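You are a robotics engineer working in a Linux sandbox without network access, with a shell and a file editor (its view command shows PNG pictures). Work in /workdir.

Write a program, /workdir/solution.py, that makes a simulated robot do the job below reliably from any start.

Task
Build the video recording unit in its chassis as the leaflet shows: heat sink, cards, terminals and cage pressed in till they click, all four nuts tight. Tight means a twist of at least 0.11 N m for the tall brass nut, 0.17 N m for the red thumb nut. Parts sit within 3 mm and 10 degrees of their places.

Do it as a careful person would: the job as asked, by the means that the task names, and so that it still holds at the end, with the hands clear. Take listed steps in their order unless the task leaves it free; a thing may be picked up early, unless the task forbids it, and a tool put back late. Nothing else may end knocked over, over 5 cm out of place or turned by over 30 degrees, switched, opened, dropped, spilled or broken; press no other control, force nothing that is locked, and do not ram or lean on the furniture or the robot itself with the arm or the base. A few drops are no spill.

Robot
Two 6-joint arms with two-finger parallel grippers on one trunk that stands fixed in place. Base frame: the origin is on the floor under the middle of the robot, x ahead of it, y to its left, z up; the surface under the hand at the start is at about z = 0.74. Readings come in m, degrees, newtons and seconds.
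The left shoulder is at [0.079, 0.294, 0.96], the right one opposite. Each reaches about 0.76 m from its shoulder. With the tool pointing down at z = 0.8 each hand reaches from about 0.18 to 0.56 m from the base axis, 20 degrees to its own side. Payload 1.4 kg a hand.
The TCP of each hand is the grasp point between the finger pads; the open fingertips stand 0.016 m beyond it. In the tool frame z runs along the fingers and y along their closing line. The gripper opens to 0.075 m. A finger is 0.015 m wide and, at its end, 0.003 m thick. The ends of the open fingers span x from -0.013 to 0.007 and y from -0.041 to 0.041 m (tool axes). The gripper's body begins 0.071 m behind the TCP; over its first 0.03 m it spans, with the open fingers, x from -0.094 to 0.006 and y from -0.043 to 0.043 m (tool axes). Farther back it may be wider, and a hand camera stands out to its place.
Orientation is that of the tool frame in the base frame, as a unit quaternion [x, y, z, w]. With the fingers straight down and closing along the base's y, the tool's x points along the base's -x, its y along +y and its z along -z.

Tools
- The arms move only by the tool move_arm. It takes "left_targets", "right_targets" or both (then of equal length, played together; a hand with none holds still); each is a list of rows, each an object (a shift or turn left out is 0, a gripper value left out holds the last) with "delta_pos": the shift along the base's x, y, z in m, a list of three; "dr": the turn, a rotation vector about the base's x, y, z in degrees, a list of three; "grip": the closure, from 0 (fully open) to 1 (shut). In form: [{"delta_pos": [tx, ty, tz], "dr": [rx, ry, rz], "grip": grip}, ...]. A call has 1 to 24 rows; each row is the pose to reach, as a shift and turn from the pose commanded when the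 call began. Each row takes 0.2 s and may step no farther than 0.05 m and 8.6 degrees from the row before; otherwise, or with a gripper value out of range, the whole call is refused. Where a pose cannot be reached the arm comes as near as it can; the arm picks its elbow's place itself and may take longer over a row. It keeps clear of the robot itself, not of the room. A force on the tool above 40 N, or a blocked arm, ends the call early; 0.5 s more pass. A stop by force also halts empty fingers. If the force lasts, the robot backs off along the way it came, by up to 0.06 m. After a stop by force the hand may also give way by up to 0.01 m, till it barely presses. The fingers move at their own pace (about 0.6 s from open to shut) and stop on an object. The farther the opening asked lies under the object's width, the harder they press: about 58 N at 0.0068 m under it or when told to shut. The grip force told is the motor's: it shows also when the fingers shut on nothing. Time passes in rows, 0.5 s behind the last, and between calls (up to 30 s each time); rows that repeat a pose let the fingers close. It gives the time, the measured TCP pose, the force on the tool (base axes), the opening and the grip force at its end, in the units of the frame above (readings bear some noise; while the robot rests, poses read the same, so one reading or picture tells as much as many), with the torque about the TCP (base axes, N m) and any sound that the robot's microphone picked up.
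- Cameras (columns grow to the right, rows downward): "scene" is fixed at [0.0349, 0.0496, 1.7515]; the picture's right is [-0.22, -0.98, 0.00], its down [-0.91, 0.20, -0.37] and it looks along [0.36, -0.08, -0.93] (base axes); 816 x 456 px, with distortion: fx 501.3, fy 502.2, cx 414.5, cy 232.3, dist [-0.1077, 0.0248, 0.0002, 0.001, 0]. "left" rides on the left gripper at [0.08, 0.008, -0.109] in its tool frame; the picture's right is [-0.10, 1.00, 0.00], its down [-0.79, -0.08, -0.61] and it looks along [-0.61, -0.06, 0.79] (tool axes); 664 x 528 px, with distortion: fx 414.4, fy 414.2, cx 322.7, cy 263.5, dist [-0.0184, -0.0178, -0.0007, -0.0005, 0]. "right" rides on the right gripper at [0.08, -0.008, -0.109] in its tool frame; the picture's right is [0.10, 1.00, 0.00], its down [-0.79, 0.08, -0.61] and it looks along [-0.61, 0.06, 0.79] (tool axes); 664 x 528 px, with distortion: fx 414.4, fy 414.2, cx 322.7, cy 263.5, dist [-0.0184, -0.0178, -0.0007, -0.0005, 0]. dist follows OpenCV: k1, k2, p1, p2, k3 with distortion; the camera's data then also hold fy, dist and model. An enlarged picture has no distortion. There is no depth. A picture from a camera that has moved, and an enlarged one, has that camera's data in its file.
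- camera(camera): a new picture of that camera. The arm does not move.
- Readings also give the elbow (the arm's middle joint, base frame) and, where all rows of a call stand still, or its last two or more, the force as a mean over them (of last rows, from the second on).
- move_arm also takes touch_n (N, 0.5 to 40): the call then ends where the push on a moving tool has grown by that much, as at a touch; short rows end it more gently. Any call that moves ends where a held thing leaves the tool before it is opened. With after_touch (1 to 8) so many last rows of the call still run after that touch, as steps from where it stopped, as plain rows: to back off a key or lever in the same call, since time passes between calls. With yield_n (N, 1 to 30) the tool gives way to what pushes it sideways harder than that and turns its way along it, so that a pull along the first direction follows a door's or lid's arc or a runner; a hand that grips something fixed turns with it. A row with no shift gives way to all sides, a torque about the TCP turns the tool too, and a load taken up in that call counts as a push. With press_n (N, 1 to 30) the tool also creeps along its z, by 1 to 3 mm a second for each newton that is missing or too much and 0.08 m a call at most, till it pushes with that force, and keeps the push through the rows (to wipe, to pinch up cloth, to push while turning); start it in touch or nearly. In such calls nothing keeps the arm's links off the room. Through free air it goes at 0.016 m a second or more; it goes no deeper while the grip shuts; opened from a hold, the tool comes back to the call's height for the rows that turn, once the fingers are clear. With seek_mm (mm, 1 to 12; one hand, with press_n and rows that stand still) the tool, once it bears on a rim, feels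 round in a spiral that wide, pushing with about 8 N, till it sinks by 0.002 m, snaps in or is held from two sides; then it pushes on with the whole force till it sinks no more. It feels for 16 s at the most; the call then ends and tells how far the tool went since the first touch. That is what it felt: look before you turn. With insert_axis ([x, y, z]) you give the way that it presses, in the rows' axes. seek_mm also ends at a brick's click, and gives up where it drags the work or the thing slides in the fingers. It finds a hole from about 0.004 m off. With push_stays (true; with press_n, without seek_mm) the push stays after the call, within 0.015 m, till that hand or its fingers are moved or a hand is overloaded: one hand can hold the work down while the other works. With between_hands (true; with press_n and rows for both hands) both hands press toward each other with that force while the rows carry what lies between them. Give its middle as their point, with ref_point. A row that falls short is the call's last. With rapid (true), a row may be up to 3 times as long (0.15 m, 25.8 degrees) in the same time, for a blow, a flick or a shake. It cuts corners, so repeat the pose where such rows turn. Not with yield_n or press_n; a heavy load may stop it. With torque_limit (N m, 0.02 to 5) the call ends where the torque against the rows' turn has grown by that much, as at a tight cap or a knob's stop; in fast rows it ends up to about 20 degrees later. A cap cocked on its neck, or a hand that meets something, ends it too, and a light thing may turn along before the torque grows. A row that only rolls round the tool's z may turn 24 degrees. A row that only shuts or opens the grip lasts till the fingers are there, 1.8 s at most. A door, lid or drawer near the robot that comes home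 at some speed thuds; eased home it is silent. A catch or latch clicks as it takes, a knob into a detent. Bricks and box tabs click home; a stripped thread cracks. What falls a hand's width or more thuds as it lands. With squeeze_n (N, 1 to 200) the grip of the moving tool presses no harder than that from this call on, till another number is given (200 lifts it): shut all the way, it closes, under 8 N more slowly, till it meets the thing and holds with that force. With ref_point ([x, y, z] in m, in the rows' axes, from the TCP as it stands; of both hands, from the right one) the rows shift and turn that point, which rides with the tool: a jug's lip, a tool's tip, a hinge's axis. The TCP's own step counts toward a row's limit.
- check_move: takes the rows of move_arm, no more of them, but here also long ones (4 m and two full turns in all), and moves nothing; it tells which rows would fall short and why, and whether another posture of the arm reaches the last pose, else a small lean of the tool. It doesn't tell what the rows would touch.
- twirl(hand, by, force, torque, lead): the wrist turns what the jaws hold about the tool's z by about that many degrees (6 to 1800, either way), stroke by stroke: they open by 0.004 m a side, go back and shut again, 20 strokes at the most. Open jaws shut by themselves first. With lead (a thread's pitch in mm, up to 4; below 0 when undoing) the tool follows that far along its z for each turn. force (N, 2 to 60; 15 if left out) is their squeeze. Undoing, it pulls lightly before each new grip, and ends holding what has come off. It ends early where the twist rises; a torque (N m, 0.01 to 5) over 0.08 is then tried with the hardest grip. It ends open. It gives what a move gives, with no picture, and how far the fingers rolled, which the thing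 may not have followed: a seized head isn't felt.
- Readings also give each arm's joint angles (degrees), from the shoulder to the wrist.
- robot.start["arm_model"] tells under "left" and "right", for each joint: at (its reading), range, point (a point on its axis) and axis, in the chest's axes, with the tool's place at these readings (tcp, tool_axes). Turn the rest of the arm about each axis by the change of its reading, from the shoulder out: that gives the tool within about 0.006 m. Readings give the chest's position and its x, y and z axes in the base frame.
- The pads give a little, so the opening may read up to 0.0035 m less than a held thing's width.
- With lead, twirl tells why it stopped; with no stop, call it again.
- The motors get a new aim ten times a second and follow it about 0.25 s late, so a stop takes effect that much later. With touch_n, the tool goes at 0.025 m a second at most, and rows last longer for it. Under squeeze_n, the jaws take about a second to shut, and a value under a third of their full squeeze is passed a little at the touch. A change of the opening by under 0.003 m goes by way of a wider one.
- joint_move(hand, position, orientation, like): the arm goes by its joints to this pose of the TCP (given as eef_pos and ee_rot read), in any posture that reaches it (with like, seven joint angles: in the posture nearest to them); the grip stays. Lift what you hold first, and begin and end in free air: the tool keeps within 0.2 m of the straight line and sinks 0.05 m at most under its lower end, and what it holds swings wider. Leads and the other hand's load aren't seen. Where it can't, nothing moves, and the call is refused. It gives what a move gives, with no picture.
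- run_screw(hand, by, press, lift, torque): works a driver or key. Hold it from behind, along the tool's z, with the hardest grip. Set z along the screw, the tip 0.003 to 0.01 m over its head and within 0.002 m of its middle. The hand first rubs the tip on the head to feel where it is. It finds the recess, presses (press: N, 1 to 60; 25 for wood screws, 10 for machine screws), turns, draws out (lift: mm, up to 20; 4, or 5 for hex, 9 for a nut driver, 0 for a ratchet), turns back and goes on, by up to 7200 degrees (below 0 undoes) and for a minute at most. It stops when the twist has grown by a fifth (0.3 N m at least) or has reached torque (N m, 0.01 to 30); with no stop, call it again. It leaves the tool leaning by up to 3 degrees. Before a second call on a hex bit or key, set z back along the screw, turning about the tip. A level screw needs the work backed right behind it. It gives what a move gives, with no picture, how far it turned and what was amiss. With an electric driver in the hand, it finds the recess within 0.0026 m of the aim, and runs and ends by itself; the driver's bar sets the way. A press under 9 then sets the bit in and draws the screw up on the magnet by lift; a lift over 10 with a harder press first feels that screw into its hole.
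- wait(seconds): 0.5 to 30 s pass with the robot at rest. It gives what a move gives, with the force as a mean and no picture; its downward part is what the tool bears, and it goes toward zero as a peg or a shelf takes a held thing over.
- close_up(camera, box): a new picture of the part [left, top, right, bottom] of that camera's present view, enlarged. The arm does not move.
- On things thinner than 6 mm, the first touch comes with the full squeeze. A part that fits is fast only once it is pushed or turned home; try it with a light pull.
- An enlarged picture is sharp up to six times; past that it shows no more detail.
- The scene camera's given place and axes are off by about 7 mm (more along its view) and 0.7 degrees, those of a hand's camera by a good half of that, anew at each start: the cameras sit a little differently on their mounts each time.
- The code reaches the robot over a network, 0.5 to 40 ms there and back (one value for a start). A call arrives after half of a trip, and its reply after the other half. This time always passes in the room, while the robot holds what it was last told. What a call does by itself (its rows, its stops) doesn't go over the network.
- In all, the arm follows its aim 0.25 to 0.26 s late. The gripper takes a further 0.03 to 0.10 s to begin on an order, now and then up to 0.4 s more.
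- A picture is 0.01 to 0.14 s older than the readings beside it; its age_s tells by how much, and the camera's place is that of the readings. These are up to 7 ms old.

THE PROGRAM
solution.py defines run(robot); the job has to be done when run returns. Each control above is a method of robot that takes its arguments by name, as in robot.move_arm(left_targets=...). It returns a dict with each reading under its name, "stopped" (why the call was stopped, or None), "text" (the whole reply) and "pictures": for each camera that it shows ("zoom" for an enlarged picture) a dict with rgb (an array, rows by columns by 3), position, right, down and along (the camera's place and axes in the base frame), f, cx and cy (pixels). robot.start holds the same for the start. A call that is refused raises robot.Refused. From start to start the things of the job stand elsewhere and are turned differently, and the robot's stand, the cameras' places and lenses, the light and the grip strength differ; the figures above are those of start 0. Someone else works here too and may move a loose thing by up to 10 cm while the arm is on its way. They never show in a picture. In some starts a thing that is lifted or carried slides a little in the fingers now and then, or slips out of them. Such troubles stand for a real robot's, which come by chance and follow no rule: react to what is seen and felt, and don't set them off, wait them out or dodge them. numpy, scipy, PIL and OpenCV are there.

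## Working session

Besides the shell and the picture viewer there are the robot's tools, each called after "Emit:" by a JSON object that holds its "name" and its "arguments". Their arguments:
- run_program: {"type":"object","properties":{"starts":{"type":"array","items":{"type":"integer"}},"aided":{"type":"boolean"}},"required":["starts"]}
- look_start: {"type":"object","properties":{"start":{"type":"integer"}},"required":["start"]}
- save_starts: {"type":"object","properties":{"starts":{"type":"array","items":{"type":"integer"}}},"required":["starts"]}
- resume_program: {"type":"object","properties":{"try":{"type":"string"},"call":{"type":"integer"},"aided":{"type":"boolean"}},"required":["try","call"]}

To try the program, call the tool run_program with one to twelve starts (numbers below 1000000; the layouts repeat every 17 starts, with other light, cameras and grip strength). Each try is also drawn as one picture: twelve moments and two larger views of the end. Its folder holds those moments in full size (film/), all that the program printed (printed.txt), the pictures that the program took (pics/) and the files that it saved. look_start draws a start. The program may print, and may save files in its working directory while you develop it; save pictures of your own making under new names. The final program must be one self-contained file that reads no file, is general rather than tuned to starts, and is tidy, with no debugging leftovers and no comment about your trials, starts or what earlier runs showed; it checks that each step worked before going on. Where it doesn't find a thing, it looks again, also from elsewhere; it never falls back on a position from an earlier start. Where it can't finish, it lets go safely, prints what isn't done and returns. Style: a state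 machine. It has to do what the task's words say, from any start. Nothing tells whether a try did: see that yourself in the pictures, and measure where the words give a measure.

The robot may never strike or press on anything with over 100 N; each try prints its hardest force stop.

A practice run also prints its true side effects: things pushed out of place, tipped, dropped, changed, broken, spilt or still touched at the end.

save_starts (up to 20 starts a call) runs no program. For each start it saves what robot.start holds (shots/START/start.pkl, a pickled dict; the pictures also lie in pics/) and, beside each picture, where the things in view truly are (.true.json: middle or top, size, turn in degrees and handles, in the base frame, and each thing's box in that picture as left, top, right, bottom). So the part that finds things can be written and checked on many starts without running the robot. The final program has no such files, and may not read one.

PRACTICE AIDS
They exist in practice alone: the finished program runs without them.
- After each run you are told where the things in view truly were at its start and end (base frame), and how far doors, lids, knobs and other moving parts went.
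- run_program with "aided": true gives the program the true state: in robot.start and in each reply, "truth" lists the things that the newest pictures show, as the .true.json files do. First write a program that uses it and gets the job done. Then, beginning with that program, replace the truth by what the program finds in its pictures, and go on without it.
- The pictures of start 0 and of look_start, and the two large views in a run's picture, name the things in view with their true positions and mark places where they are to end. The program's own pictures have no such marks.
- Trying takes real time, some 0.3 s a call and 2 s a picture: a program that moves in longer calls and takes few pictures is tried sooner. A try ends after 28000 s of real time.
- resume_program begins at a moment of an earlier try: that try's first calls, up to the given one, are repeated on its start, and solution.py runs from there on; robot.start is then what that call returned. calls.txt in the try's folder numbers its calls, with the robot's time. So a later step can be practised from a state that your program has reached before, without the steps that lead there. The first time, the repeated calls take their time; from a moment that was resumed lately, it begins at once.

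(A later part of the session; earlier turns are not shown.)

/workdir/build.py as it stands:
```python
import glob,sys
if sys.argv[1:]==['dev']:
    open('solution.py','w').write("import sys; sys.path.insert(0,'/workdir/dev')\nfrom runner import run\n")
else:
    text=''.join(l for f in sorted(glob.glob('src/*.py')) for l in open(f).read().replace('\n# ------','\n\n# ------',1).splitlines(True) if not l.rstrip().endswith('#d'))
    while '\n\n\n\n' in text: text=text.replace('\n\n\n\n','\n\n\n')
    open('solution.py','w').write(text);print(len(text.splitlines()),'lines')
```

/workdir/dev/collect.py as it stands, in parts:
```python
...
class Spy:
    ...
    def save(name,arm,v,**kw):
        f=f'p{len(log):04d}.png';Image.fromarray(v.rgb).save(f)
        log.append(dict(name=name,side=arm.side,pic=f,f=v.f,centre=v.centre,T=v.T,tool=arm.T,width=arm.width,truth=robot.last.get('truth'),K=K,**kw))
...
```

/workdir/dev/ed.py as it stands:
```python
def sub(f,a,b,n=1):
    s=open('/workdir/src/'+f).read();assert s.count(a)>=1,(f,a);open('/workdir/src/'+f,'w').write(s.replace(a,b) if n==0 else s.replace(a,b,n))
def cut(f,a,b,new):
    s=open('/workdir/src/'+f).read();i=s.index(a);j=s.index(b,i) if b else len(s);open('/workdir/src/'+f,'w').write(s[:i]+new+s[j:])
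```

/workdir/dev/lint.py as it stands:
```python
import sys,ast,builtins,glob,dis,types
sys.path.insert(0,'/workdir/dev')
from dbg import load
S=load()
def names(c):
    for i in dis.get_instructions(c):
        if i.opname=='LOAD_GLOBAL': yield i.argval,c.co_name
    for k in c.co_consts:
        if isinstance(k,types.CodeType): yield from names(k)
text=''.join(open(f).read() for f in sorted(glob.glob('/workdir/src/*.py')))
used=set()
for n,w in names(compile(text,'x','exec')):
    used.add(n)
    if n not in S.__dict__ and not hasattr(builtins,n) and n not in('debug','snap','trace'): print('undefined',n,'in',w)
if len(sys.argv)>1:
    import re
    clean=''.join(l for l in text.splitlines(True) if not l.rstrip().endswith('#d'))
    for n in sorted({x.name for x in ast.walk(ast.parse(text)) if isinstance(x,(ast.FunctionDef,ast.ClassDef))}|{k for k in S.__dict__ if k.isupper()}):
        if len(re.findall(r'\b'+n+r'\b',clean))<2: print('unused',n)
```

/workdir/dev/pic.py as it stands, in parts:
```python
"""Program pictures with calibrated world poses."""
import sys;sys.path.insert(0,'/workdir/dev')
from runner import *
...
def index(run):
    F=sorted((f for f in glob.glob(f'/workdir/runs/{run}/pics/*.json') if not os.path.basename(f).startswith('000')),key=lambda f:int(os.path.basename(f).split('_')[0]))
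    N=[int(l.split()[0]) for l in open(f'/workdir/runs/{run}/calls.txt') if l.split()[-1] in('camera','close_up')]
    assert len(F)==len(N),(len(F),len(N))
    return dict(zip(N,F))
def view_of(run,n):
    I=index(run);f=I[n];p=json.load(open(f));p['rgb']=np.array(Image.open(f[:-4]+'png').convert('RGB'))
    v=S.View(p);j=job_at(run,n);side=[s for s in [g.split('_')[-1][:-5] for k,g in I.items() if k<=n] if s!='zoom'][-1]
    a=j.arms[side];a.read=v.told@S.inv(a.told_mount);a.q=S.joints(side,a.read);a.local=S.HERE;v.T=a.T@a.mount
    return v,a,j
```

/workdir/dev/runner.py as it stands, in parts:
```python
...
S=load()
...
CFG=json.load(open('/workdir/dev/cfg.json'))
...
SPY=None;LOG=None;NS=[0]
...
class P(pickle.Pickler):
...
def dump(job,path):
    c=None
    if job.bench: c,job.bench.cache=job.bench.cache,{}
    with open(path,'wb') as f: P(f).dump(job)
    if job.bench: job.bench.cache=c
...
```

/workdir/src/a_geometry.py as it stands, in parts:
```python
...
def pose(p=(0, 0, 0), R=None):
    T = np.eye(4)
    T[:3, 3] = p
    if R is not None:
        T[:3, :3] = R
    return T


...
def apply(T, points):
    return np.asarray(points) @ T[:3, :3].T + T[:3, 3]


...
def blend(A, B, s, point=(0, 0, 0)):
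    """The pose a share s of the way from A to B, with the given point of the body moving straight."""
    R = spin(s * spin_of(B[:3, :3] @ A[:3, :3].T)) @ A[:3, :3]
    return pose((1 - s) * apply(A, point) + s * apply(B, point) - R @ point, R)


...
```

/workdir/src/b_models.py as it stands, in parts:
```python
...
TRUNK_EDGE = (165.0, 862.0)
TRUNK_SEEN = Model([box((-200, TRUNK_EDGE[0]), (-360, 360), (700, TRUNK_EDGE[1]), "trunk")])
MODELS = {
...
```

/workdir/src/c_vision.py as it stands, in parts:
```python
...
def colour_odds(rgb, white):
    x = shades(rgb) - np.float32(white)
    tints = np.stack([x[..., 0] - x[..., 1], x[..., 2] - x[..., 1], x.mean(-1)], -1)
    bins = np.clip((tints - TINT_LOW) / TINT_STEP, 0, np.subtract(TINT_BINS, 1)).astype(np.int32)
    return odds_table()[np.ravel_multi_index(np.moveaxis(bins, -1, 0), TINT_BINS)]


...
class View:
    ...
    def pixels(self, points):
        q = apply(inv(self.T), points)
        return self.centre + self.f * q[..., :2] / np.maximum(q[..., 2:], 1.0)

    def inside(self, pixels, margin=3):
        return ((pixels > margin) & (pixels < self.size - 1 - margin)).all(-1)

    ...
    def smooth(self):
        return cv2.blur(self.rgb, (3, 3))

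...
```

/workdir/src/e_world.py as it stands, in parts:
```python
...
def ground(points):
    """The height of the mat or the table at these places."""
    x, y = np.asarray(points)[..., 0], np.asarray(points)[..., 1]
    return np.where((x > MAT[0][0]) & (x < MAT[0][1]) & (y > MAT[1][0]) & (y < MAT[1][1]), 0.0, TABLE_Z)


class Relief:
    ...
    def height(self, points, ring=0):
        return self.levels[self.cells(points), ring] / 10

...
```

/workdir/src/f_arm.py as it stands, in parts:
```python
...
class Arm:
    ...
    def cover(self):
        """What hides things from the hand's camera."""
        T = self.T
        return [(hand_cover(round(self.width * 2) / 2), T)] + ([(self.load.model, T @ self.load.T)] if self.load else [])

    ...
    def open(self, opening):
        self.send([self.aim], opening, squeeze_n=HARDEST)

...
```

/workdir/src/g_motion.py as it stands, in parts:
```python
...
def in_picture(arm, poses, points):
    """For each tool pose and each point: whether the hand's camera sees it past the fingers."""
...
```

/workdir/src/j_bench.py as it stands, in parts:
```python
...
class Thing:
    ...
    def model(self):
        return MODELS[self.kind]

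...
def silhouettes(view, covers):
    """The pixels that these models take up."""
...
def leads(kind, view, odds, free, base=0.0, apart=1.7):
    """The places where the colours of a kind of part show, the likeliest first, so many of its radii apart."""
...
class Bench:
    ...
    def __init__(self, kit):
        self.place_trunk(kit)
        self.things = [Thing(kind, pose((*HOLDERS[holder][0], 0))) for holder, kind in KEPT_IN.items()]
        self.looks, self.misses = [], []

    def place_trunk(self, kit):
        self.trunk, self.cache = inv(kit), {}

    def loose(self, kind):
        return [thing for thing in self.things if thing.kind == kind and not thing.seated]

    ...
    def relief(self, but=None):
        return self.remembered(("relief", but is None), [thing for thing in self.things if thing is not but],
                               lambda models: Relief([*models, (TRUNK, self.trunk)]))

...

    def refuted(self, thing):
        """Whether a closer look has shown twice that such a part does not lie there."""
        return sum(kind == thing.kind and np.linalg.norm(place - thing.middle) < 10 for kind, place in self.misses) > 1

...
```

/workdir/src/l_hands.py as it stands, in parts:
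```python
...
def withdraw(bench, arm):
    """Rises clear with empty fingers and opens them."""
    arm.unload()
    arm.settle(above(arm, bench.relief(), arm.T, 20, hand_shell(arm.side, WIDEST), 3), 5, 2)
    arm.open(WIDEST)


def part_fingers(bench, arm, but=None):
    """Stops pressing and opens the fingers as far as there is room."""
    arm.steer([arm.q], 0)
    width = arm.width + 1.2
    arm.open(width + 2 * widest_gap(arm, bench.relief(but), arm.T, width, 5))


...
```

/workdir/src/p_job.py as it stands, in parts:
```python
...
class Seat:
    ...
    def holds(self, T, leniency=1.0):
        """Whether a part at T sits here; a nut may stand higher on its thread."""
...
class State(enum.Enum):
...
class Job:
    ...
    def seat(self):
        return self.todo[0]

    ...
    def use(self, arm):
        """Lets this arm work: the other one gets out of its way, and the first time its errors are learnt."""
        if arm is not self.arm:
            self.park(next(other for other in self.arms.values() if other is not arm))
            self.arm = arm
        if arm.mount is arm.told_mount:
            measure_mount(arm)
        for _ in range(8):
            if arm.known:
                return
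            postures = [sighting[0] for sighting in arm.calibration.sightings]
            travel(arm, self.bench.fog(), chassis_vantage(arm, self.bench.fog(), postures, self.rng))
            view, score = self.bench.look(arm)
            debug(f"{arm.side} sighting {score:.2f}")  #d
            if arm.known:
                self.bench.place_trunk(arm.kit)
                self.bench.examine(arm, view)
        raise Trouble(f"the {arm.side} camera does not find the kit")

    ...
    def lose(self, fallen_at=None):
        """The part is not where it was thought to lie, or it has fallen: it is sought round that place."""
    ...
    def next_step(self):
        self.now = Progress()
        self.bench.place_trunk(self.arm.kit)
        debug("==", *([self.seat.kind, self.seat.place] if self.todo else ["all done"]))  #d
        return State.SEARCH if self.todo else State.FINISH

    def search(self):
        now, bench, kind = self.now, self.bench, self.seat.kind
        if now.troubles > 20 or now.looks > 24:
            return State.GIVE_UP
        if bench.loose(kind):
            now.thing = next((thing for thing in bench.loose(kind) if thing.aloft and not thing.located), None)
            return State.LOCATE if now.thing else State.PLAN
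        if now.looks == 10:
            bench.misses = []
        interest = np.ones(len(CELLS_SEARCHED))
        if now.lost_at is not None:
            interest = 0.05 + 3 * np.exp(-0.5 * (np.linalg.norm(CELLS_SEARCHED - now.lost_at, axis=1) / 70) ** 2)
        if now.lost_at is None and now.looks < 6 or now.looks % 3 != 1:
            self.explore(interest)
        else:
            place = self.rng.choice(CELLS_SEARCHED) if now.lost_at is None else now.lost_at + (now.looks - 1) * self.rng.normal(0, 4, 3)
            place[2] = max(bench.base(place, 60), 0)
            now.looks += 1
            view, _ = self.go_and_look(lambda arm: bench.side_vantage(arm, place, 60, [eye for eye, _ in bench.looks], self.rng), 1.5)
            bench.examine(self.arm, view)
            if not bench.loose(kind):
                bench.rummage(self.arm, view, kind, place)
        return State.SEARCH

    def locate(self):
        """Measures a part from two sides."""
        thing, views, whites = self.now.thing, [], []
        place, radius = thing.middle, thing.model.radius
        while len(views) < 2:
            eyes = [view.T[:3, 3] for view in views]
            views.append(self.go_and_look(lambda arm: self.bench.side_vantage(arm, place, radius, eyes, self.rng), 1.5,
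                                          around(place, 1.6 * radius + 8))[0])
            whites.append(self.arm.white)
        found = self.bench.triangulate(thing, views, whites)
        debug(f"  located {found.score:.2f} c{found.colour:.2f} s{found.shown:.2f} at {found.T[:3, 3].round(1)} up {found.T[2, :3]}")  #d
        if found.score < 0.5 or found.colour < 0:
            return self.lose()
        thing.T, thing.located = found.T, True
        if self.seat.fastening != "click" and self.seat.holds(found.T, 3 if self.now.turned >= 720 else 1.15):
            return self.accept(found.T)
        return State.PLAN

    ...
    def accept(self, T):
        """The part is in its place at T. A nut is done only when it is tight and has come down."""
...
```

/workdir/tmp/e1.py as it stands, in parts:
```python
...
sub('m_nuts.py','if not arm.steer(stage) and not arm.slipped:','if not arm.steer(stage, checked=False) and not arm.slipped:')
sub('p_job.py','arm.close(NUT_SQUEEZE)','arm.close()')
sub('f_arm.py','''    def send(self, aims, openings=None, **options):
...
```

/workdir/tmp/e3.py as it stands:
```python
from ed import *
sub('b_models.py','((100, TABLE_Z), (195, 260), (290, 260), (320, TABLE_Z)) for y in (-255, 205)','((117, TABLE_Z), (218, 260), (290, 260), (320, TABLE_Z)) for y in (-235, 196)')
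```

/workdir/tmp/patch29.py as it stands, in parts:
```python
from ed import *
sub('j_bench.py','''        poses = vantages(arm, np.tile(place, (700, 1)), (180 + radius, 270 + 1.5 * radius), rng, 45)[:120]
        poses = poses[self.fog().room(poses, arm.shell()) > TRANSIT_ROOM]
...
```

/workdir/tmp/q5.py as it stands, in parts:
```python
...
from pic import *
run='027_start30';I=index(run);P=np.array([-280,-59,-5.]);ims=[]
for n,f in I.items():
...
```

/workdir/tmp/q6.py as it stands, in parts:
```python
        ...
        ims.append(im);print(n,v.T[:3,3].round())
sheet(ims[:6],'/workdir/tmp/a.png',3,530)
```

```bash
cd /workdir; cat > tmp/e4.py <<'EOF'
from ed import *
sub('b_models.py','(-360, 360), (700, TRUNK_EDGE[1]), "trunk")])','(-360, 360), (TRUNK_EDGE[1] - 15, TRUNK_EDGE[1]), "trunk")])')
sub('j_bench.py','''        self.place_trunk(kit)
        self.things =''','''        self.place_trunk(kit, kit)
        self.things =''')
sub('j_bench.py','''    def place_trunk(self, kit):
        self.trunk, self.cache = inv(kit), {}''','''    def place_trunk(self, *kits):
        """Goes by the mean of what the two arms take for the kit's pose."""
        self.trunk, self.cache = inv(blend(*kits, 0.5)), {}''')
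sub('p_job.py','self.bench.place_trunk(arm.kit)','self.bench.place_trunk(*(each.kit for each in self.arms.values()))')
sub('p_job.py','self.bench.place_trunk(self.arm.kit)','self.bench.place_trunk(*(each.kit for each in self.arms.values()))')
sub('j_bench.py','''    def refuted(self, thing):
        """Whether a closer look has shown twice that such a part does not lie there."""
        return sum(kind == thing.kind and np.linalg.norm(place - thing.middle) < 10 for kind, place in self.misses) > 1''','''    def buried(self, thing, T):
        """Whether a part at T would lie largely inside other things or the ground."""
        points = apply(T, thing.model.skin)
        return (points[:, 2] < self.relief(thing).height(points) - 2.5).mean() > 0.27

    def refuted(self, thing):
        """Whether such a part cannot lie there, or a closer look has shown twice that it does not."""
        missed = sum(kind == thing.kind and np.linalg.norm(place - thing.middle) < 10 for kind, place in self.misses)
        return missed > 1 or thing.model.radius < 50 and self.buried(thing, thing.T)''')
sub('p_job.py','''        if found.score < 0.5 or found.colour < 0:
            return self.lose()
        thing.T, thing.located = found.T, True
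        if self.seat.fastening != "click" and self.seat.holds(found.T, 3 if self.now.turned >= 720 else 1.15):
            return self.accept(found.T)
        return State.PLAN''','''        if found.score < 0.5 or found.colour < 0 or found.shown < 0.1:
            return self.lose()
        thing.T, thing.located = found.T, True
        if self.seat.fastening != "click" and self.seat.holds(found.T, 3 if self.now.turned >= 720 else 1.15):
            return self.accept(found.T)
        return self.lose() if self.bench.buried(thing, found.T) and not self.seat.holds(found.T, 3) else State.PLAN''')
sub('p_job.py','''            if not bench.loose(kind):
                bench.rummage''','''            if not bench.loose(kind) and (now.origin is not None or now.looks > 9):
                bench.rummage''')
EOF
PYTHONPATH=dev python tmp/e4.py; cat > tmp/v.py <<'EOF'
import sys; sys.path.insert(0,'/workdir/dev')
from pic import *
ims=[]
for run,last in(('027_start30',60),('026_start13',60)):
  I=index(run)
  for n in [n for n in I if 'zoom' not in I[n] and (n<last or 690<n<800)]:
    v,a,j=view_of(run,n);P=np.array([-280,-109,10.]);px=v.pixels(P)
    if not(v.inside(px[None],10).all() and S.apply(S.inv(v.T),P)[2]>0 and S.in_picture(a,a.T[None],P[None]).all()) or not a.whites: continue
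    j.bench.place_trunk(*(x.kit for x in j.arms.values()))
    things=[t for t in j.bench.things if t.kind!='fan']
    taken=S.silhouettes(v,[*a.cover(),(S.OFF_TABLE,S.HERE),(S.CHASSIS,S.HERE),(S.SURROUNDINGS,S.HERE),(S.TRUNK_SEEN,j.bench.trunk)]+[(t.model,t.T) for t in things])
    L=S.leads('fan',v,S.colour_odds(v.smooth(),a.white),~taken)
    print(run,n,a.side,v.T[:3,3].round(),[l[:2].round().tolist() for l in L[:4]])
    im=v.rgb.copy();im[taken&(np.indices(taken.shape).sum(0)%6==0)]=(255,0,255);u=np.clip(px.astype(int)-110,0,(444,308));im=cv2.resize(im[u[1]:u[1]+220,u[0]:u[0]+220],(330,330));cv2.putText(im,str(n),(4,24),0,.8,(255,255,0),2);ims.append(im)
ims=(ims+[ims[0]*0]*12)[:12]
Image.fromarray(np.vstack([np.hstack(ims[k:k+4]) for k in(0,4,8)])).save('/workdir/tmp/a.png')
EOF
python tmp/v.py
```

```text
027_start30 9 left [-116.  289.  216.] [[-270.0, -92.0]]
027_start30 31 left [-216. -122.  334.] [[-280.0, -110.0]]
027_start30 47 left [-124.  146.  348.] [[-275.0, -108.0]]
027_start30 58 right [  65. -258.  260.] []
027_start30 694 left [-93. 129. 340.] [[-272.0, -108.0]]
027_start30 699 left [-109.  -39.  309.] [[-272.0, -110.0]]
027_start30 701 left [-138.  -76.  360.] [[-275.0, -110.0]]
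027_start30 783 right [  75. -206.  243.] [[-252.0, -115.0]]
026_start13 7 left [ 65. 232. 204.] []
026_start13 9 left [-119.  289.  214.] [[-268.0, -92.0]]
026_start13 16 left [-291.  151.  329.] [[-280.0, -112.0]]
026_start13 31 left [-276.    9.  300.] [[-280.0, -112.0]]
026_start13 696 left [-248.  348.  317.] [[-280.0, -112.0], [-270.0, -160.0]]
026_start13 699 left [-89. 171. 284.] [[-275.0, -95.0]]
026_start13 704 left [-257.  145.  363.] [[-280.0, -112.0]]
026_start13 708 right [-119. -104.  201.] [[-268.0, -105.0]]
026_start13 716 right [-277. -127.  367.] [[-280.0, -108.0]]
```

View /workdir/tmp/a.png

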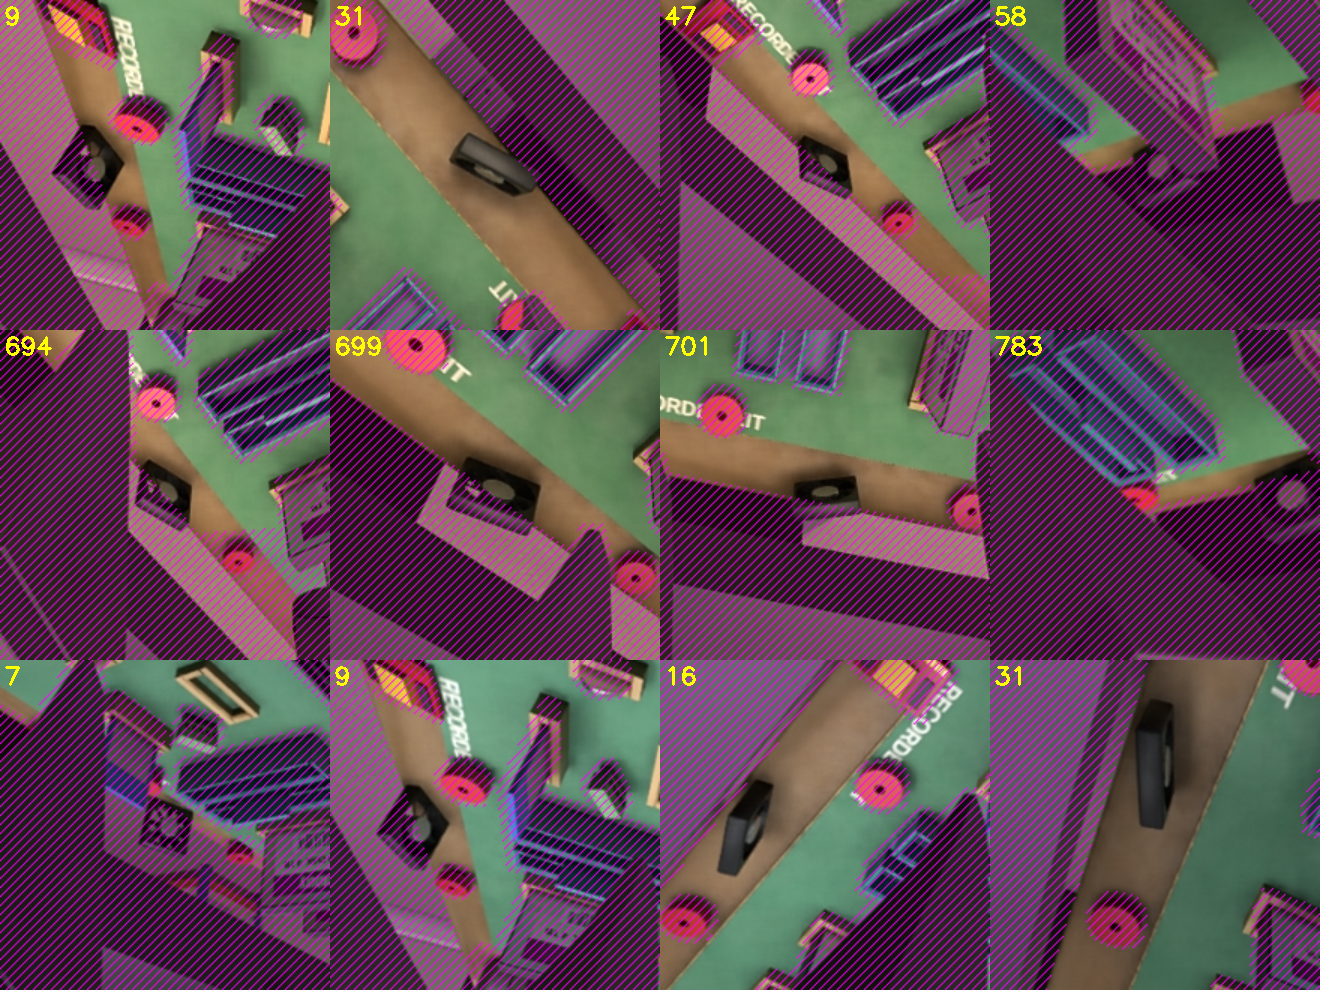

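```bash
cd /workdir; cat > tmp/h8.py <<'EOF'
import os
me=os.getcwd().split('start')[-1]
old=S.Job.turn_nut
def turn_nut(self):
    s=old(self);now=self.now
    if now.strokes<2: return s
    now.thing.T=pose(self.seat.place+3.5*Z);now.stroke=None
    part_fingers(self.bench,self.arm,now.thing);withdraw(self.bench,self.arm)
    now.thing.seated=True;self.todo.pop(0)
    return State.NEXT_STEP
if me not in CFG.get('full',[]): S.Job.turn_nut=turn_nut
if me in CFG.get('steps',{}) and SPY.t==0: job.todo=[LEAFLET[k] for k in CFG['steps'][me]]
EOF
python - <<'EOF'
import json
steps={47:[9,14,15,16],64:[9,0,5,14],35:[14,15,16,11],52:[11,14,15,16],41:[14,15,16,9],58:[11,14,15],36:[0,1,2,6,14],53:[0,2,1,14,15],25:[0,1,14],17:[0,1,14],20:[14,15,16],26:[14,15,16]}
json.dump(dict(keep=0,hook='/workdir/tmp/h8.py',full=['25','17','20','26','58'],steps={str(k):v for k,v in steps.items()},until='t>620'),open('/workdir/dev/cfg.json','w'))
EOF
python dev/lint.py; python build.py dev; cat solution.py
```

```text
import sys; sys.path.insert(0,'/workdir/dev')
from runner import run
```

Emit:
{"name": "run_program", "arguments": {"starts": [47,64,35,52,41,58,36,53,25,17,20,26], "aided": true}}

```text
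start 47: the program ran to its end; ended at 643 s after 343 calls; force stops 0; side effects: none; picture: runs/028_start47/film.png
truly, at the start (base frame, m): main board middle [0.238, 0.235, 0.76], turned 57.0 degrees; coin cell middle [0.289, 0.115, 0.76], turned -90.0 degrees; cooling fan middle [0.18, -0.072, 0.76], turned 109.0 degrees; dust filter middle [0.265, 0.055, 0.778], turned -90.0 degrees; video disk middle [0.3, -0.12, 0.785], turned -90.0 degrees; video disk middle [0.3, -0.185, 0.785], turned -90.0 degrees; recorder lid middle [0.468, -0.188, 0.791], turned -90.0 degrees; tall brass nut middle [0.401, 0.253, 0.761], turned 90.0 degrees; tall brass nut middle [0.367, 0.385, 0.751], turned -138.0 degrees; heat sink middle [0.218, 0.365, 0.749], turned -48.0 degrees; memory card middle [0.385, 0.205, 0.764], turned -90.0 degrees; power card middle [0.19, 0.056, 0.748], turned 0.0 degrees; alarm terminal middle [0.324, 0.351, 0.745], turned -12.0 degrees; alarm terminal middle [0.297, 0.034, 0.759], turned 117.0 degrees; disk cage middle [0.3, -0.035, 0.77], turned -90.0 degrees; red thumb nut middle [0.187, -0.164, 0.747], turned -80.0 degrees
truly, at the end (base frame, m): main board middle [0.238, 0.235, 0.76], turned 57.0 degrees; video disk middle [0.3, -0.12, 0.785], turned -90.0 degrees; video disk middle [0.3, -0.185, 0.785], turned -90.0 degrees; recorder lid middle [0.46, 0.037, 0.811], turned -90.0 degrees; tall brass nut middle [0.401, 0.253, 0.761], turned 90.0 degrees; tall brass nut middle [0.367, 0.385, 0.751], turned -138.0 degrees; heat sink middle [0.218, 0.365, 0.749], turned -48.0 degrees; memory card middle [0.385, 0.205, 0.764], turned -90.0 degrees; power card middle [0.19, 0.056, 0.748], turned 0.0 degrees; alarm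 terminal middle [0.324, 0.351, 0.745], turned -12.0 degrees; alarm terminal middle [0.297, 0.034, 0.759], turned 117.0 degrees; disk cage middle [0.3, -0.035, 0.77], turned -90.0 degrees; red thumb nut middle [0.187, -0.164, 0.747], turned -80.0 degrees; red thumb nut middle [0.513, 0.013, 0.846], turned 144.0 degrees; red t-shirt middle [0.32, -0.47, 0.773]; recorder kit board middle [0.38, 0.02, 0.752], turned -90.0 degrees
skipped [] left ['red nut']
calls 343 t 642.5 pics 149

start 64: the program ran to its end; ended at 477 s after 327 calls; force stops 0; side effects: none; picture: runs/028_start64/film.png
truly, at the start (base frame, m): main board middle [0.238, 0.235, 0.76], turned 57.0 degrees; coin cell middle [0.289, 0.115, 0.76], turned -90.0 degrees; cooling fan middle [0.18, -0.072, 0.76], turned 109.0 degrees; dust filter middle [0.265, 0.055, 0.778], turned -90.0 degrees; video disk middle [0.3, -0.12, 0.785], turned -90.0 degrees; video disk middle [0.3, -0.185, 0.785], turned -90.0 degrees; recorder lid middle [0.468, -0.188, 0.791], turned -90.0 degrees; tall brass nut middle [0.401, 0.253, 0.761], turned 90.0 degrees; tall brass nut middle [0.367, 0.385, 0.751], turned -138.0 degrees; heat sink middle [0.218, 0.365, 0.749], turned -48.0 degrees; memory card middle [0.385, 0.205, 0.764], turned -90.0 degrees; power card middle [0.19, 0.056, 0.748], turned 0.0 degrees; alarm terminal middle [0.324, 0.351, 0.745], turned -12.0 degrees; alarm terminal middle [0.297, 0.034, 0.759], turned 117.0 degrees; disk cage middle [0.3, -0.035, 0.77], turned -90.0 degrees; red thumb nut middle [0.187, -0.164, 0.747], turned -80.0 degrees
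truly, at the end (base frame, m): coin cell middle [0.289, 0.115, 0.76], turned -90.0 degrees; cooling fan middle [0.412, 0.076, 0.776], turned -90.0 degrees; dust filter middle [0.265, 0.055, 0.778], turned -90.0 degrees; video disk middle [0.3, -0.12, 0.785], turned -90.0 degrees; video disk middle [0.3, -0.185, 0.785], turned -90.0 degrees; recorder lid middle [0.459, 0.037, 0.811], turned -90.0 degrees; tall brass nut middle [0.401, 0.253, 0.761], turned 90.0 degrees; tall brass nut middle [0.367, 0.385, 0.751], turned -138.0 degrees; heat sink middle [0.218, 0.365, 0.749], turned -48.0 degrees; memory card middle [0.385, 0.204, 0.764], turned -90.0 degrees; power card middle [0.479, 0.114, 0.778], turned -89.0 degrees; alarm terminal middle [0.324, 0.351, 0.745], turned -12.0 degrees; alarm terminal middle [0.297, 0.034, 0.759], turned 117.0 degrees; disk cage middle [0.3, -0.035, 0.77], turned -90.0 degrees; red thumb nut middle [0.187, -0.164, 0.747], turned -80.0 degrees; red thumb nut middle [0.219, -0.003, 0.757], turned -10.0 degrees
skipped [] left []
calls 327 t 476.9 pics 121

start 35: the program ran to its end; ended at 624 s after 373 calls; force stops 0; side effects: none; picture: runs/028_start35/film.png
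truly, at the start (base frame, m): main board middle [0.642, 0.267, 0.765], turned -90.0 degrees; coin cell middle [0.439, 0.115, 0.76], turned -90.0 degrees; cooling fan middle [0.377, 0.276, 0.77], turned 167.0 degrees; dust filter middle [0.415, 0.055, 0.778], turned -90.0 degrees; video disk middle [0.45, -0.12, 0.785], turned -90.0 degrees; video disk middle [0.45, -0.185, 0.785], turned -90.0 degrees; recorder lid middle [0.61, -0.181, 0.791], turned 89.0 degrees; tall brass nut middle [0.518, 0.045, 0.761], turned 176.0 degrees; tall brass nut middle [0.669, 0.182, 0.761], turned -133.0 degrees; heat sink middle [0.604, 0.168, 0.759], turned -80.0 degrees; memory card middle [0.535, 0.205, 0.764], turned -90.0 degrees; power card middle [0.361, 0.189, 0.755], turned -23.0 degrees; alarm terminal middle [0.486, 0.325, 0.759], turned 62.0 degrees; alarm terminal middle [0.338, 0.331, 0.752], turned -158.0 degrees; disk cage middle [0.357, -0.001, 0.77], turned -178.0 degrees; red thumb nut middle [0.328, -0.108, 0.747], turned 143.0 degrees
truly, at the end (base frame, m): coin cell middle [0.439, 0.115, 0.76], turned -90.0 degrees; cooling fan middle [0.377, 0.276, 0.77], turned 167.0 degrees; dust filter middle [0.415, 0.055, 0.778], turned -90.0 degrees; video disk middle [0.45, -0.12, 0.785], turned -90.0 degrees; video disk middle [0.45, -0.185, 0.785], turned -90.0 degrees; recorder lid middle [0.61, 0.037, 0.811], turned -90.0 degrees; tall brass nut middle [0.518, 0.045, 0.761], turned 176.0 degrees; power card middle [0.361, 0.189, 0.755], turned -24.0 degrees; alarm terminal middle [0.486, 0.325, 0.759], turned 62.0 degrees; alarm terminal middle [0.338, 0.331, 0.752], turned -158.0 degrees; disk cage middle [0.357, -0.001, 0.77], turned -177.0 degrees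; red thumb nut middle [0.556, 0.013, 0.846], turned -73.0 degrees; recorder kit board middle [0.53, 0.02, 0.752], turned -90.0 degrees; recorder chassis middle [0.609, 0.037, 0.797], turned -90.0 degrees; red t-shirt middle [0.47, -0.47, 0.773]; grey washing basket middle [0.48, -0.476, 0.76], turned -90.0 degrees
skipped [] left ['cage']
calls 373 t 624.1 pics 139

start 52: the program ran to its end; ended at 418 s after 279 calls; force stops 0; side effects: none; picture: runs/028_start52/film.png
truly, at the start (base frame, m): main board middle [0.642, 0.267, 0.765], turned -90.0 degrees; coin cell middle [0.439, 0.115, 0.76], turned -90.0 degrees; cooling fan middle [0.377, 0.276, 0.77], turned 167.0 degrees; dust filter middle [0.415, 0.055, 0.778], turned -90.0 degrees; video disk middle [0.45, -0.12, 0.785], turned -90.0 degrees; video disk middle [0.45, -0.185, 0.785], turned -90.0 degrees; recorder lid middle [0.61, -0.181, 0.791], turned 89.0 degrees; tall brass nut middle [0.669, 0.182, 0.761], turned -133.0 degrees; heat sink middle [0.604, 0.168, 0.759], turned -80.0 degrees; memory card middle [0.535, 0.205, 0.764], turned -90.0 degrees; power card middle [0.361, 0.189, 0.755], turned -23.0 degrees; alarm terminal middle [0.486, 0.325, 0.759], turned 62.0 degrees; alarm terminal middle [0.338, 0.331, 0.752], turned -158.0 degrees; disk cage middle [0.357, -0.001, 0.77], turned -177.0 degrees; red thumb nut middle [0.328, -0.108, 0.747], turned 143.0 degrees; red thumb nut middle [0.501, -0.26, 0.757], turned -155.0 degrees
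truly, at the end (base frame, m): main board middle [0.642, 0.267, 0.765], turned -90.0 degrees; coin cell middle [0.439, 0.115, 0.76], turned -90.0 degrees; cooling fan middle [0.377, 0.276, 0.77], turned 167.0 degrees; dust filter middle [0.415, 0.055, 0.778], turned -90.0 degrees; video disk middle [0.45, -0.12, 0.785], turned -90.0 degrees; video disk middle [0.45, -0.185, 0.785], turned -90.0 degrees; recorder lid middle [0.595, -0.185, 0.791], turned 88.0 degrees; tall brass nut middle [0.518, 0.045, 0.761], turned 176.0 degrees; tall brass nut middle [0.669, 0.182, 0.761], turned -133.0 degrees; heat sink middle [0.604, 0.168, 0.759], turned -80.0 degrees; memory card middle [0.535, 0.205, 0.764], turned -90.0 degrees; power card middle [0.361, 0.189, 0.755], turned -23.0 degrees; alarm terminal middle [0.486, 0.325, 0.759], turned 62.0 degrees; alarm terminal middle [0.338, 0.331, 0.752], turned -158.0 degrees; disk cage middle [0.61, -0.023, 0.776], turned 90.0 degrees; red thumb nut middle [0.663, 0.013, 0.846], turned -94.0 degrees
skipped ['lid'] left []
calls 279 t 417.5 pics 71

start 41: the program ran to its end; ended at 629 s after 383 calls; force stops 0; side effects: none; picture: runs/028_start41/film.png
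truly, at the start (base frame, m): main board middle [0.642, 0.267, 0.765], turned -90.0 degrees; coin cell middle [0.439, 0.115, 0.76], turned -90.0 degrees; cooling fan middle [0.475, 0.012, 0.77], turned -170.0 degrees; dust filter middle [0.415, 0.055, 0.778], turned -90.0 degrees; video disk middle [0.45, -0.12, 0.785], turned -90.0 degrees; video disk middle [0.45, -0.185, 0.785], turned -90.0 degrees; recorder lid middle [0.618, -0.188, 0.791], turned -90.0 degrees; tall brass nut middle [0.528, 0.274, 0.761], turned 63.0 degrees; tall brass nut middle [0.414, 0.344, 0.751], turned 58.0 degrees; heat sink middle [0.384, 0.213, 0.759], turned -167.0 degrees; memory card middle [0.535, 0.205, 0.764], turned -90.0 degrees; power card middle [0.346, 0.135, 0.756], turned -170.0 degrees; alarm terminal middle [0.336, 0.313, 0.745], turned -87.0 degrees; alarm terminal middle [0.534, 0.351, 0.745], turned 22.0 degrees; disk cage middle [0.383, -0.015, 0.77], turned -92.0 degrees; red thumb nut middle [0.336, -0.151, 0.747], turned -171.0 degrees
truly, at the end (base frame, m): main board middle [0.642, 0.267, 0.765], turned -90.0 degrees; coin cell middle [0.439, 0.115, 0.76], turned -90.0 degrees; cooling fan middle [0.475, 0.012, 0.77], turned -170.0 degrees; dust filter middle [0.415, 0.055, 0.778], turned -90.0 degrees; video disk middle [0.45, -0.12, 0.785], turned -90.0 degrees; video disk middle [0.45, -0.185, 0.785], turned -90.0 degrees; recorder lid middle [0.609, 0.038, 0.811], turned -90.0 degrees; tall brass nut middle [0.528, 0.274, 0.761], turned 63.0 degrees; tall brass nut middle [0.414, 0.344, 0.751], turned 58.0 degrees; heat sink middle [0.384, 0.213, 0.759], turned -167.0 degrees; memory card middle [0.535, 0.205, 0.764], turned -90.0 degrees;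 power card middle [0.346, 0.135, 0.756], turned -170.0 degrees; alarm terminal middle [0.336, 0.313, 0.745], turned -87.0 degrees; alarm terminal middle [0.534, 0.351, 0.745], turned 22.0 degrees; disk cage middle [0.383, -0.015, 0.77], turned -92.0 degrees; red thumb nut middle [0.556, 0.013, 0.846], turned -128.0 degrees
skipped [] left ['fan']
calls 383 t 628.7 pics 117

start 58: the program ran to its end; ended at 623 s after 455 calls; force stops 0; side effects: nvr lid nut is still touched; picture: runs/028_start58/film.png
truly, at the start (base frame, m): main board middle [0.642, 0.267, 0.765], turned -90.0 degrees; coin cell middle [0.439, 0.115, 0.76], turned -90.0 degrees; cooling fan middle [0.475, 0.012, 0.77], turned -170.0 degrees; dust filter middle [0.415, 0.055, 0.778], turned -90.0 degrees; video disk middle [0.45, -0.12, 0.785], turned -90.0 degrees; video disk middle [0.45, -0.185, 0.785], turned -90.0 degrees; recorder lid middle [0.618, -0.188, 0.791], turned -90.0 degrees; tall brass nut middle [0.528, 0.274, 0.761], turned 63.0 degrees; tall brass nut middle [0.414, 0.344, 0.751], turned 59.0 degrees; heat sink middle [0.384, 0.213, 0.759], turned -167.0 degrees; memory card middle [0.535, 0.205, 0.764], turned -90.0 degrees; power card middle [0.346, 0.135, 0.756], turned -170.0 degrees; alarm terminal middle [0.335, 0.313, 0.745], turned -87.0 degrees; alarm terminal middle [0.534, 0.351, 0.745], turned 22.0 degrees; disk cage middle [0.383, -0.015, 0.77], turned -92.0 degrees; red thumb nut middle [0.336, -0.151, 0.747], turned -171.0 degrees
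truly, at the end (base frame, m): main board middle [0.642, 0.267, 0.765], turned -90.0 degrees; coin cell middle [0.439, 0.115, 0.76], turned -90.0 degrees; cooling fan middle [0.475, 0.012, 0.77], turned -170.0 degrees; dust filter middle [0.415, 0.055, 0.778], turned -90.0 degrees; video disk middle [0.45, -0.12, 0.785], turned -90.0 degrees; video disk middle [0.45, -0.185, 0.785], turned -90.0 degrees; recorder lid middle [0.61, 0.038, 0.811], turned -90.0 degrees; tall brass nut middle [0.528, 0.274, 0.761], turned 63.0 degrees; tall brass nut middle [0.414, 0.344, 0.751], turned 59.0 degrees; heat sink middle [0.384, 0.213, 0.759], turned -167.0 degrees; memory card middle [0.535, 0.205, 0.764], turned -90.0 degrees; power card middle [0.346, 0.135, 0.756], turned -170.0 degrees; alarm terminal middle [0.335, 0.313, 0.745], turned -87.0 degrees; alarm terminal middle [0.534, 0.351, 0.745], turned 22.0 degrees; red thumb nut middle [0.336, -0.151, 0.747], turned -171.0 degrees; red thumb nut middle [0.663, 0.013, 0.843], turned -162.0 degrees
skipped [] left ['red nut']
calls 455 t 623.1 pics 100

start 36: the program ran to its end; ended at 523 s after 414 calls; force stops 0; side effects: none; picture: runs/028_start36/film.png
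truly, at the start (base frame, m): main board middle [0.636, 0.11, 0.765], turned -22.0 degrees; coin cell middle [0.439, -0.035, 0.76], turned -90.0 degrees; cooling fan middle [0.334, -0.329, 0.765], turned 158.0 degrees; dust filter middle [0.415, -0.095, 0.778], turned -90.0 degrees; video disk middle [0.45, -0.27, 0.785], turned -90.0 degrees; video disk middle [0.45, -0.335, 0.785], turned -90.0 degrees; recorder lid middle [0.618, -0.338, 0.791], turned -90.0 degrees; tall brass nut middle [0.74, 0.107, 0.751], turned -59.0 degrees; tall brass nut middle [0.478, -0.086, 0.761], turned 90.0 degrees; heat sink middle [0.51, 0.189, 0.757], turned -45.0 degrees; memory card middle [0.535, 0.055, 0.764], turned -90.0 degrees; power card middle [0.414, 0.198, 0.747], turned -109.0 degrees; alarm terminal middle [0.337, 0.017, 0.749], turned 120.0 degrees; alarm terminal middle [0.442, -0.078, 0.759], turned 163.0 degrees; disk cage middle [0.346, -0.12, 0.768], turned 11.0 degrees; red thumb nut middle [0.408, -0.222, 0.757], turned -37.0 degrees
truly, at the end (base frame, m): main board middle [0.619, -0.079, 0.767], turned -90.0 degrees; cooling fan middle [0.333, -0.329, 0.765], turned 157.0 degrees; dust filter middle [0.415, -0.095, 0.778], turned -90.0 degrees; video disk middle [0.45, -0.27, 0.785], turned -90.0 degrees; video disk middle [0.45, -0.335, 0.785], turned -90.0 degrees; recorder lid middle [0.61, -0.113, 0.811], turned -90.0 degrees; tall brass nut middle [0.585, -0.039, 0.776], turned -37.0 degrees; tall brass nut middle [0.639, -0.119, 0.777], turned 9.0 degrees; heat sink middle [0.51, 0.191, 0.756], turned -45.0 degrees; memory card middle [0.581, -0.086, 0.777], turned -90.0 degrees; power card middle [0.414, 0.199, 0.747], turned -106.0 degrees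; alarm terminal middle [0.337, 0.017, 0.749], turned 120.0 degrees; alarm terminal middle [0.442, -0.078, 0.759], turned 163.0 degrees; disk cage middle [0.342, -0.121, 0.767], turned 12.0 degrees; red thumb nut middle [0.408, -0.222, 0.757], turned -37.0 degrees; red thumb nut middle [0.383, -0.411, 0.757], turned 144.0 degrees
skipped [] left []
calls 414 t 523.0 pics 126

start 53: the program ran to its end; ended at 571 s after 420 calls; force stops 0; side effects: none; picture: runs/028_start53/film.png
truly, at the start (base frame, m): main board middle [0.636, 0.11, 0.765], turned -22.0 degrees; coin cell middle [0.439, -0.035, 0.76], turned -90.0 degrees; cooling fan middle [0.334, -0.329, 0.765], turned 158.0 degrees; dust filter middle [0.415, -0.095, 0.778], turned -90.0 degrees; video disk middle [0.45, -0.27, 0.785], turned -90.0 degrees; video disk middle [0.45, -0.335, 0.785], turned -90.0 degrees; recorder lid middle [0.618, -0.338, 0.791], turned -90.0 degrees; tall brass nut middle [0.74, 0.107, 0.751], turned -59.0 degrees; tall brass nut middle [0.478, -0.086, 0.761], turned 90.0 degrees; memory card middle [0.535, 0.055, 0.764], turned -90.0 degrees; power card middle [0.414, 0.198, 0.747], turned -109.0 degrees; alarm terminal middle [0.337, 0.017, 0.749], turned 120.0 degrees; alarm terminal middle [0.442, -0.078, 0.759], turned 163.0 degrees; disk cage middle [0.346, -0.12, 0.768], turned 11.0 degrees; red thumb nut middle [0.408, -0.222, 0.757], turned -37.0 degrees; red thumb nut middle [0.383, -0.411, 0.757], turned 144.0 degrees
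truly, at the end (base frame, m): main board middle [0.62, -0.079, 0.767], turned -90.0 degrees; video disk middle [0.45, -0.27, 0.785], turned -90.0 degrees; video disk middle [0.45, -0.335, 0.785], turned -90.0 degrees; recorder lid middle [0.61, -0.113, 0.811], turned -90.0 degrees; tall brass nut middle [0.639, -0.118, 0.777], turned -145.0 degrees; heat sink middle [0.51, 0.191, 0.756], turned -45.0 degrees; memory card middle [0.535, 0.055, 0.764], turned -90.0 degrees; power card middle [0.413, 0.199, 0.747], turned -106.0 degrees; red thumb nut middle [0.662, -0.138, 0.846], turned 0.0 degrees; red t-shirt middle [0.47, -0.62, 0.773]; grey washing basket middle [0.48, -0.626, 0.76], turned -90.0 degrees
skipped [] left []
calls 420 t 571.1 pics 117

start 25: the program ran to its end; ended at 634 s after 362 calls; force stops 0; side effects: none; picture: runs/028_start25/film.png
truly, at the start (base frame, m): main board middle [0.592, 0.167, 0.765], turned -90.0 degrees; coin cell middle [0.389, 0.015, 0.76], turned -90.0 degrees; cooling fan middle [0.397, 0.274, 0.76], turned 54.0 degrees; dust filter middle [0.365, -0.045, 0.778], turned -90.0 degrees; video disk middle [0.4, -0.22, 0.785], turned -90.0 degrees; video disk middle [0.4, -0.285, 0.785], turned -90.0 degrees; recorder lid middle [0.568, -0.288, 0.791], turned -90.0 degrees; tall brass nut middle [0.374, 0.092, 0.761], turned -154.0 degrees; tall brass nut middle [0.447, 0.132, 0.761], turned -70.0 degrees; heat sink middle [0.465, 0.275, 0.749], turned 62.0 degrees; memory card middle [0.485, 0.105, 0.764], turned -90.0 degrees; power card middle [0.312, 0.134, 0.755], turned -59.0 degrees; alarm terminal middle [0.52, 0.083, 0.759], turned 162.0 degrees; alarm terminal middle [0.369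, 0.132, 0.759], turned 168.0 degrees; disk cage middle [0.312, -0.075, 0.77], turned 5.0 degrees; red thumb nut middle [0.391, -0.339, 0.757], turned 19.0 degrees
truly, at the end (base frame, m): main board middle [0.57, -0.026, 0.767], turned -90.0 degrees; cooling fan middle [0.397, 0.274, 0.76], turned 54.0 degrees; dust filter middle [0.365, -0.045, 0.778], turned -90.0 degrees; recorder lid middle [0.397, -0.271, 0.799], turned -90.0 degrees; tall brass nut middle [0.589, -0.067, 0.773], turned 102.0 degrees; tall brass nut middle [0.447, 0.132, 0.761], turned -70.0 degrees; heat sink middle [0.465, 0.275, 0.749], turned 62.0 degrees; memory card middle [0.485, 0.105, 0.764], turned -90.0 degrees; power card middle [0.312, 0.134, 0.755], turned -56.0 degrees; alarm terminal middle [0.52, 0.083, 0.759], turned 162.0 degrees; alarm terminal middle [0.368, 0.132, 0.759], turned 168.0 degrees; disk cage middle [0.312, -0.075, 0.77], turned 5.0 degrees; red thumb nut middle [0.419, -0.141, 0.757], turned -9.0 degrees; recorder kit board middle [0.48, -0.08, 0.752], turned -90.0 degrees; recorder chassis middle [0.559, -0.062, 0.797], turned -90.0 degrees
skipped [] left ['lid']
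calls 362 t 634.1 pics 79

start 17: the program ran to its end; ended at 554 s after 345 calls; force stops 0; side effects: none; picture: runs/028_start17/film.png
truly, at the start (base frame, m): main board middle [0.379, 0.344, 0.747], turned -87.0 degrees; coin cell middle [0.389, 0.065, 0.76], turned -90.0 degrees; cooling fan middle [0.278, -0.129, 0.745], turned 84.0 degrees; dust filter middle [0.365, 0.005, 0.778], turned -90.0 degrees; video disk middle [0.4, -0.17, 0.785], turned -90.0 degrees; video disk middle [0.4, -0.235, 0.785], turned -90.0 degrees; recorder lid middle [0.548, -0.239, 0.791], turned 81.0 degrees; tall brass nut middle [0.654, 0.196, 0.761], turned 33.0 degrees; tall brass nut middle [0.369, -0.037, 0.761], turned -177.0 degrees; heat sink middle [0.606, 0.131, 0.759], turned -176.0 degrees; memory card middle [0.485, 0.155, 0.764], turned -90.0 degrees; power card middle [0.284, 0.157, 0.756], turned 30.0 degrees; alarm terminal middle [0.355, 0.181, 0.759], turned 29.0 degrees; alarm terminal middle [0.272, -0.076, 0.749], turned -96.0 degrees; disk cage middle [0.4, -0.085, 0.77], turned -90.0 degrees; red thumb nut middle [0.314, -0.327, 0.757], turned 113.0 degrees
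truly, at the end (base frame, m): cooling fan middle [0.278, -0.129, 0.745], turned 84.0 degrees; dust filter middle [0.365, 0.005, 0.778], turned -90.0 degrees; video disk middle [0.4, -0.17, 0.785], turned -90.0 degrees; video disk middle [0.4, -0.235, 0.785], turned -90.0 degrees; recorder lid middle [0.559, -0.012, 0.811], turned -90.0 degrees; tall brass nut middle [0.369, -0.037, 0.761], turned -177.0 degrees; power card middle [0.284, 0.157, 0.756], turned 30.0 degrees; alarm terminal middle [0.272, -0.076, 0.749], turned -96.0 degrees; disk cage middle [0.397, -0.084, 0.77], turned -90.0 degrees; red thumb nut middle [0.314, -0.327, 0.757], turned 113.0 degrees; red thumb nut middle [0.376, -0.276, 0.757], turned 113.0 degrees; red t-shirt middle [0.42, -0.52, 0.773]; grey washing basket middle [0.43, -0.526, 0.76], turned -90.0 degrees
skipped [] left []
calls 345 t 554.2 pics 76

start 20: the program ran to its end; ended at 623 s after 404 calls; force stops 1, the hardest at 43 N; side effects: nvr lid nut is still touched; picture: runs/028_start20/film.png
truly, at the start (base frame, m): main board middle [0.492, 0.317, 0.765], turned -90.0 degrees; coin cell middle [0.289, 0.165, 0.76], turned -90.0 degrees; cooling fan middle [0.246, 0.309, 0.77], turned -88.0 degrees; dust filter middle [0.265, 0.105, 0.778], turned -90.0 degrees; video disk middle [0.3, -0.07, 0.785], turned -90.0 degrees; video disk middle [0.3, -0.135, 0.785], turned -90.0 degrees; recorder lid middle [0.468, -0.138, 0.791], turned -90.0 degrees; tall brass nut middle [0.24, 0.199, 0.761], turned -166.0 degrees; tall brass nut middle [0.243, 0.419, 0.751], turned -77.0 degrees; heat sink middle [0.238, 0.253, 0.759], turned 35.0 degrees; memory card middle [0.385, 0.255, 0.764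], turned -90.0 degrees; power card middle [0.31, 0.394, 0.75], turned -112.0 degrees; alarm terminal middle [0.321, 0.332, 0.759], turned 95.0 degrees; alarm terminal middle [0.329, 0.195, 0.759], turned 149.0 degrees; disk cage middle [0.3, 0.015, 0.77], turned -90.0 degrees; red thumb nut middle [0.206, -0.008, 0.757], turned -171.0 degrees
truly, at the end (base frame, m): main board middle [0.492, 0.317, 0.765], turned -90.0 degrees; coin cell middle [0.289, 0.165, 0.76], turned -90.0 degrees; cooling fan middle [0.246, 0.309, 0.77], turned -88.0 degrees; dust filter middle [0.265, 0.106, 0.778], turned -90.0 degrees; video disk middle [0.301, -0.045, 0.771], turned -90.0 degrees; video disk middle [0.3, -0.135, 0.785], turned -90.0 degrees; recorder lid middle [0.46, 0.087, 0.811], turned -90.0 degrees; tall brass nut middle [0.24, 0.199, 0.761], turned -166.0 degrees; heat sink middle [0.238, 0.253, 0.759], turned 35.0 degrees; memory card middle [0.385, 0.255, 0.764], turned -90.0 degrees; power card middle [0.31, 0.395, 0.748], turned -63.0 degrees; alarm terminal middle [0.321, 0.332, 0.759], turned 95.0 degrees; alarm terminal middle [0.329, 0.195, 0.759], turned 149.0 degrees; disk cage middle [0.3, 0.017, 0.77], turned -90.0 degrees; red thumb nut middle [0.513, 0.062, 0.844], turned -168.0 degrees; recorder chassis middle [0.46, 0.087, 0.797], turned -90.0 degrees
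skipped [] left ['red nut', 'red nut']
calls 404 t 623.3 pics 130

start 26: the program ran to its end; ended at 623 s after 415 calls; force stops 0; side effects: nvr lid nut is still touched; picture: runs/028_start26/film.png
truly, at the start (base frame, m): main board middle [0.577, 0.227, 0.765], turned -70.0 degrees; coin cell middle [0.389, 0.065, 0.76], turned -90.0 degrees; cooling fan middle [0.291, 0.235, 0.766], turned 1.0 degrees; dust filter middle [0.365, 0.005, 0.778], turned -90.0 degrees; video disk middle [0.4, -0.17, 0.785], turned -90.0 degrees; video disk middle [0.4, -0.235, 0.785], turned -90.0 degrees; recorder lid middle [0.568, -0.238, 0.791], turned -90.0 degrees; tall brass nut middle [0.369, 0.182, 0.761], turned -24.0 degrees; tall brass nut middle [0.344, 0.239, 0.761], turned 151.0 degrees; heat sink middle [0.313, 0.135, 0.759], turned 147.0 degrees; memory card middle [0.485, 0.155, 0.764], turned -90.0 degrees; power card middle [0.426, 0.346, 0.756], turned 119.0 degrees; alarm terminal middle [0.27, 0.083, 0.749], turned -90.0 degrees; alarm terminal middle [0.313, 0.039, 0.759], turned -17.0 degrees; disk cage middle [0.351, -0.088, 0.77], turned 16.0 degrees; red thumb nut middle [0.424, -0.272, 0.757], turned 83.0 degrees
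truly, at the end (base frame, m): main board middle [0.577, 0.227, 0.765], turned -70.0 degrees; coin cell middle [0.389, 0.065, 0.76], turned -90.0 degrees; cooling fan middle [0.29, 0.235, 0.766], turned 0.0 degrees; video disk middle [0.4, -0.17, 0.785], turned -90.0 degrees; video disk middle [0.4, -0.235, 0.785], turned -90.0 degrees; recorder lid middle [0.561, -0.013, 0.811], turned -90.0 degrees; tall brass nut middle [0.369, 0.182, 0.761], turned -24.0 degrees; tall brass nut middle [0.344, 0.239, 0.761], turned 151.0 degrees; heat sink middle [0.313, 0.135, 0.759], turned 147.0 degrees; memory card middle [0.485, 0.155, 0.764], turned -90.0 degrees; power card middle [0.426, 0.346, 0.756], turned 119.0 degrees; alarm terminal middle [0.27, 0.083, 0.749], turned -90.0 degrees; alarm terminal middle [0.313, 0.039, 0.759], turned -17.0 degrees; disk cage middle [0.351, -0.088, 0.77], turned 16.0 degrees; red thumb nut middle [0.614, -0.038, 0.842], turned -68.0 degrees; red thumb nut middle [0.508, -0.036, 0.863], turned 95.0 degrees
skipped [] left ['red nut']
calls 415 t 622.8 pics 100
```

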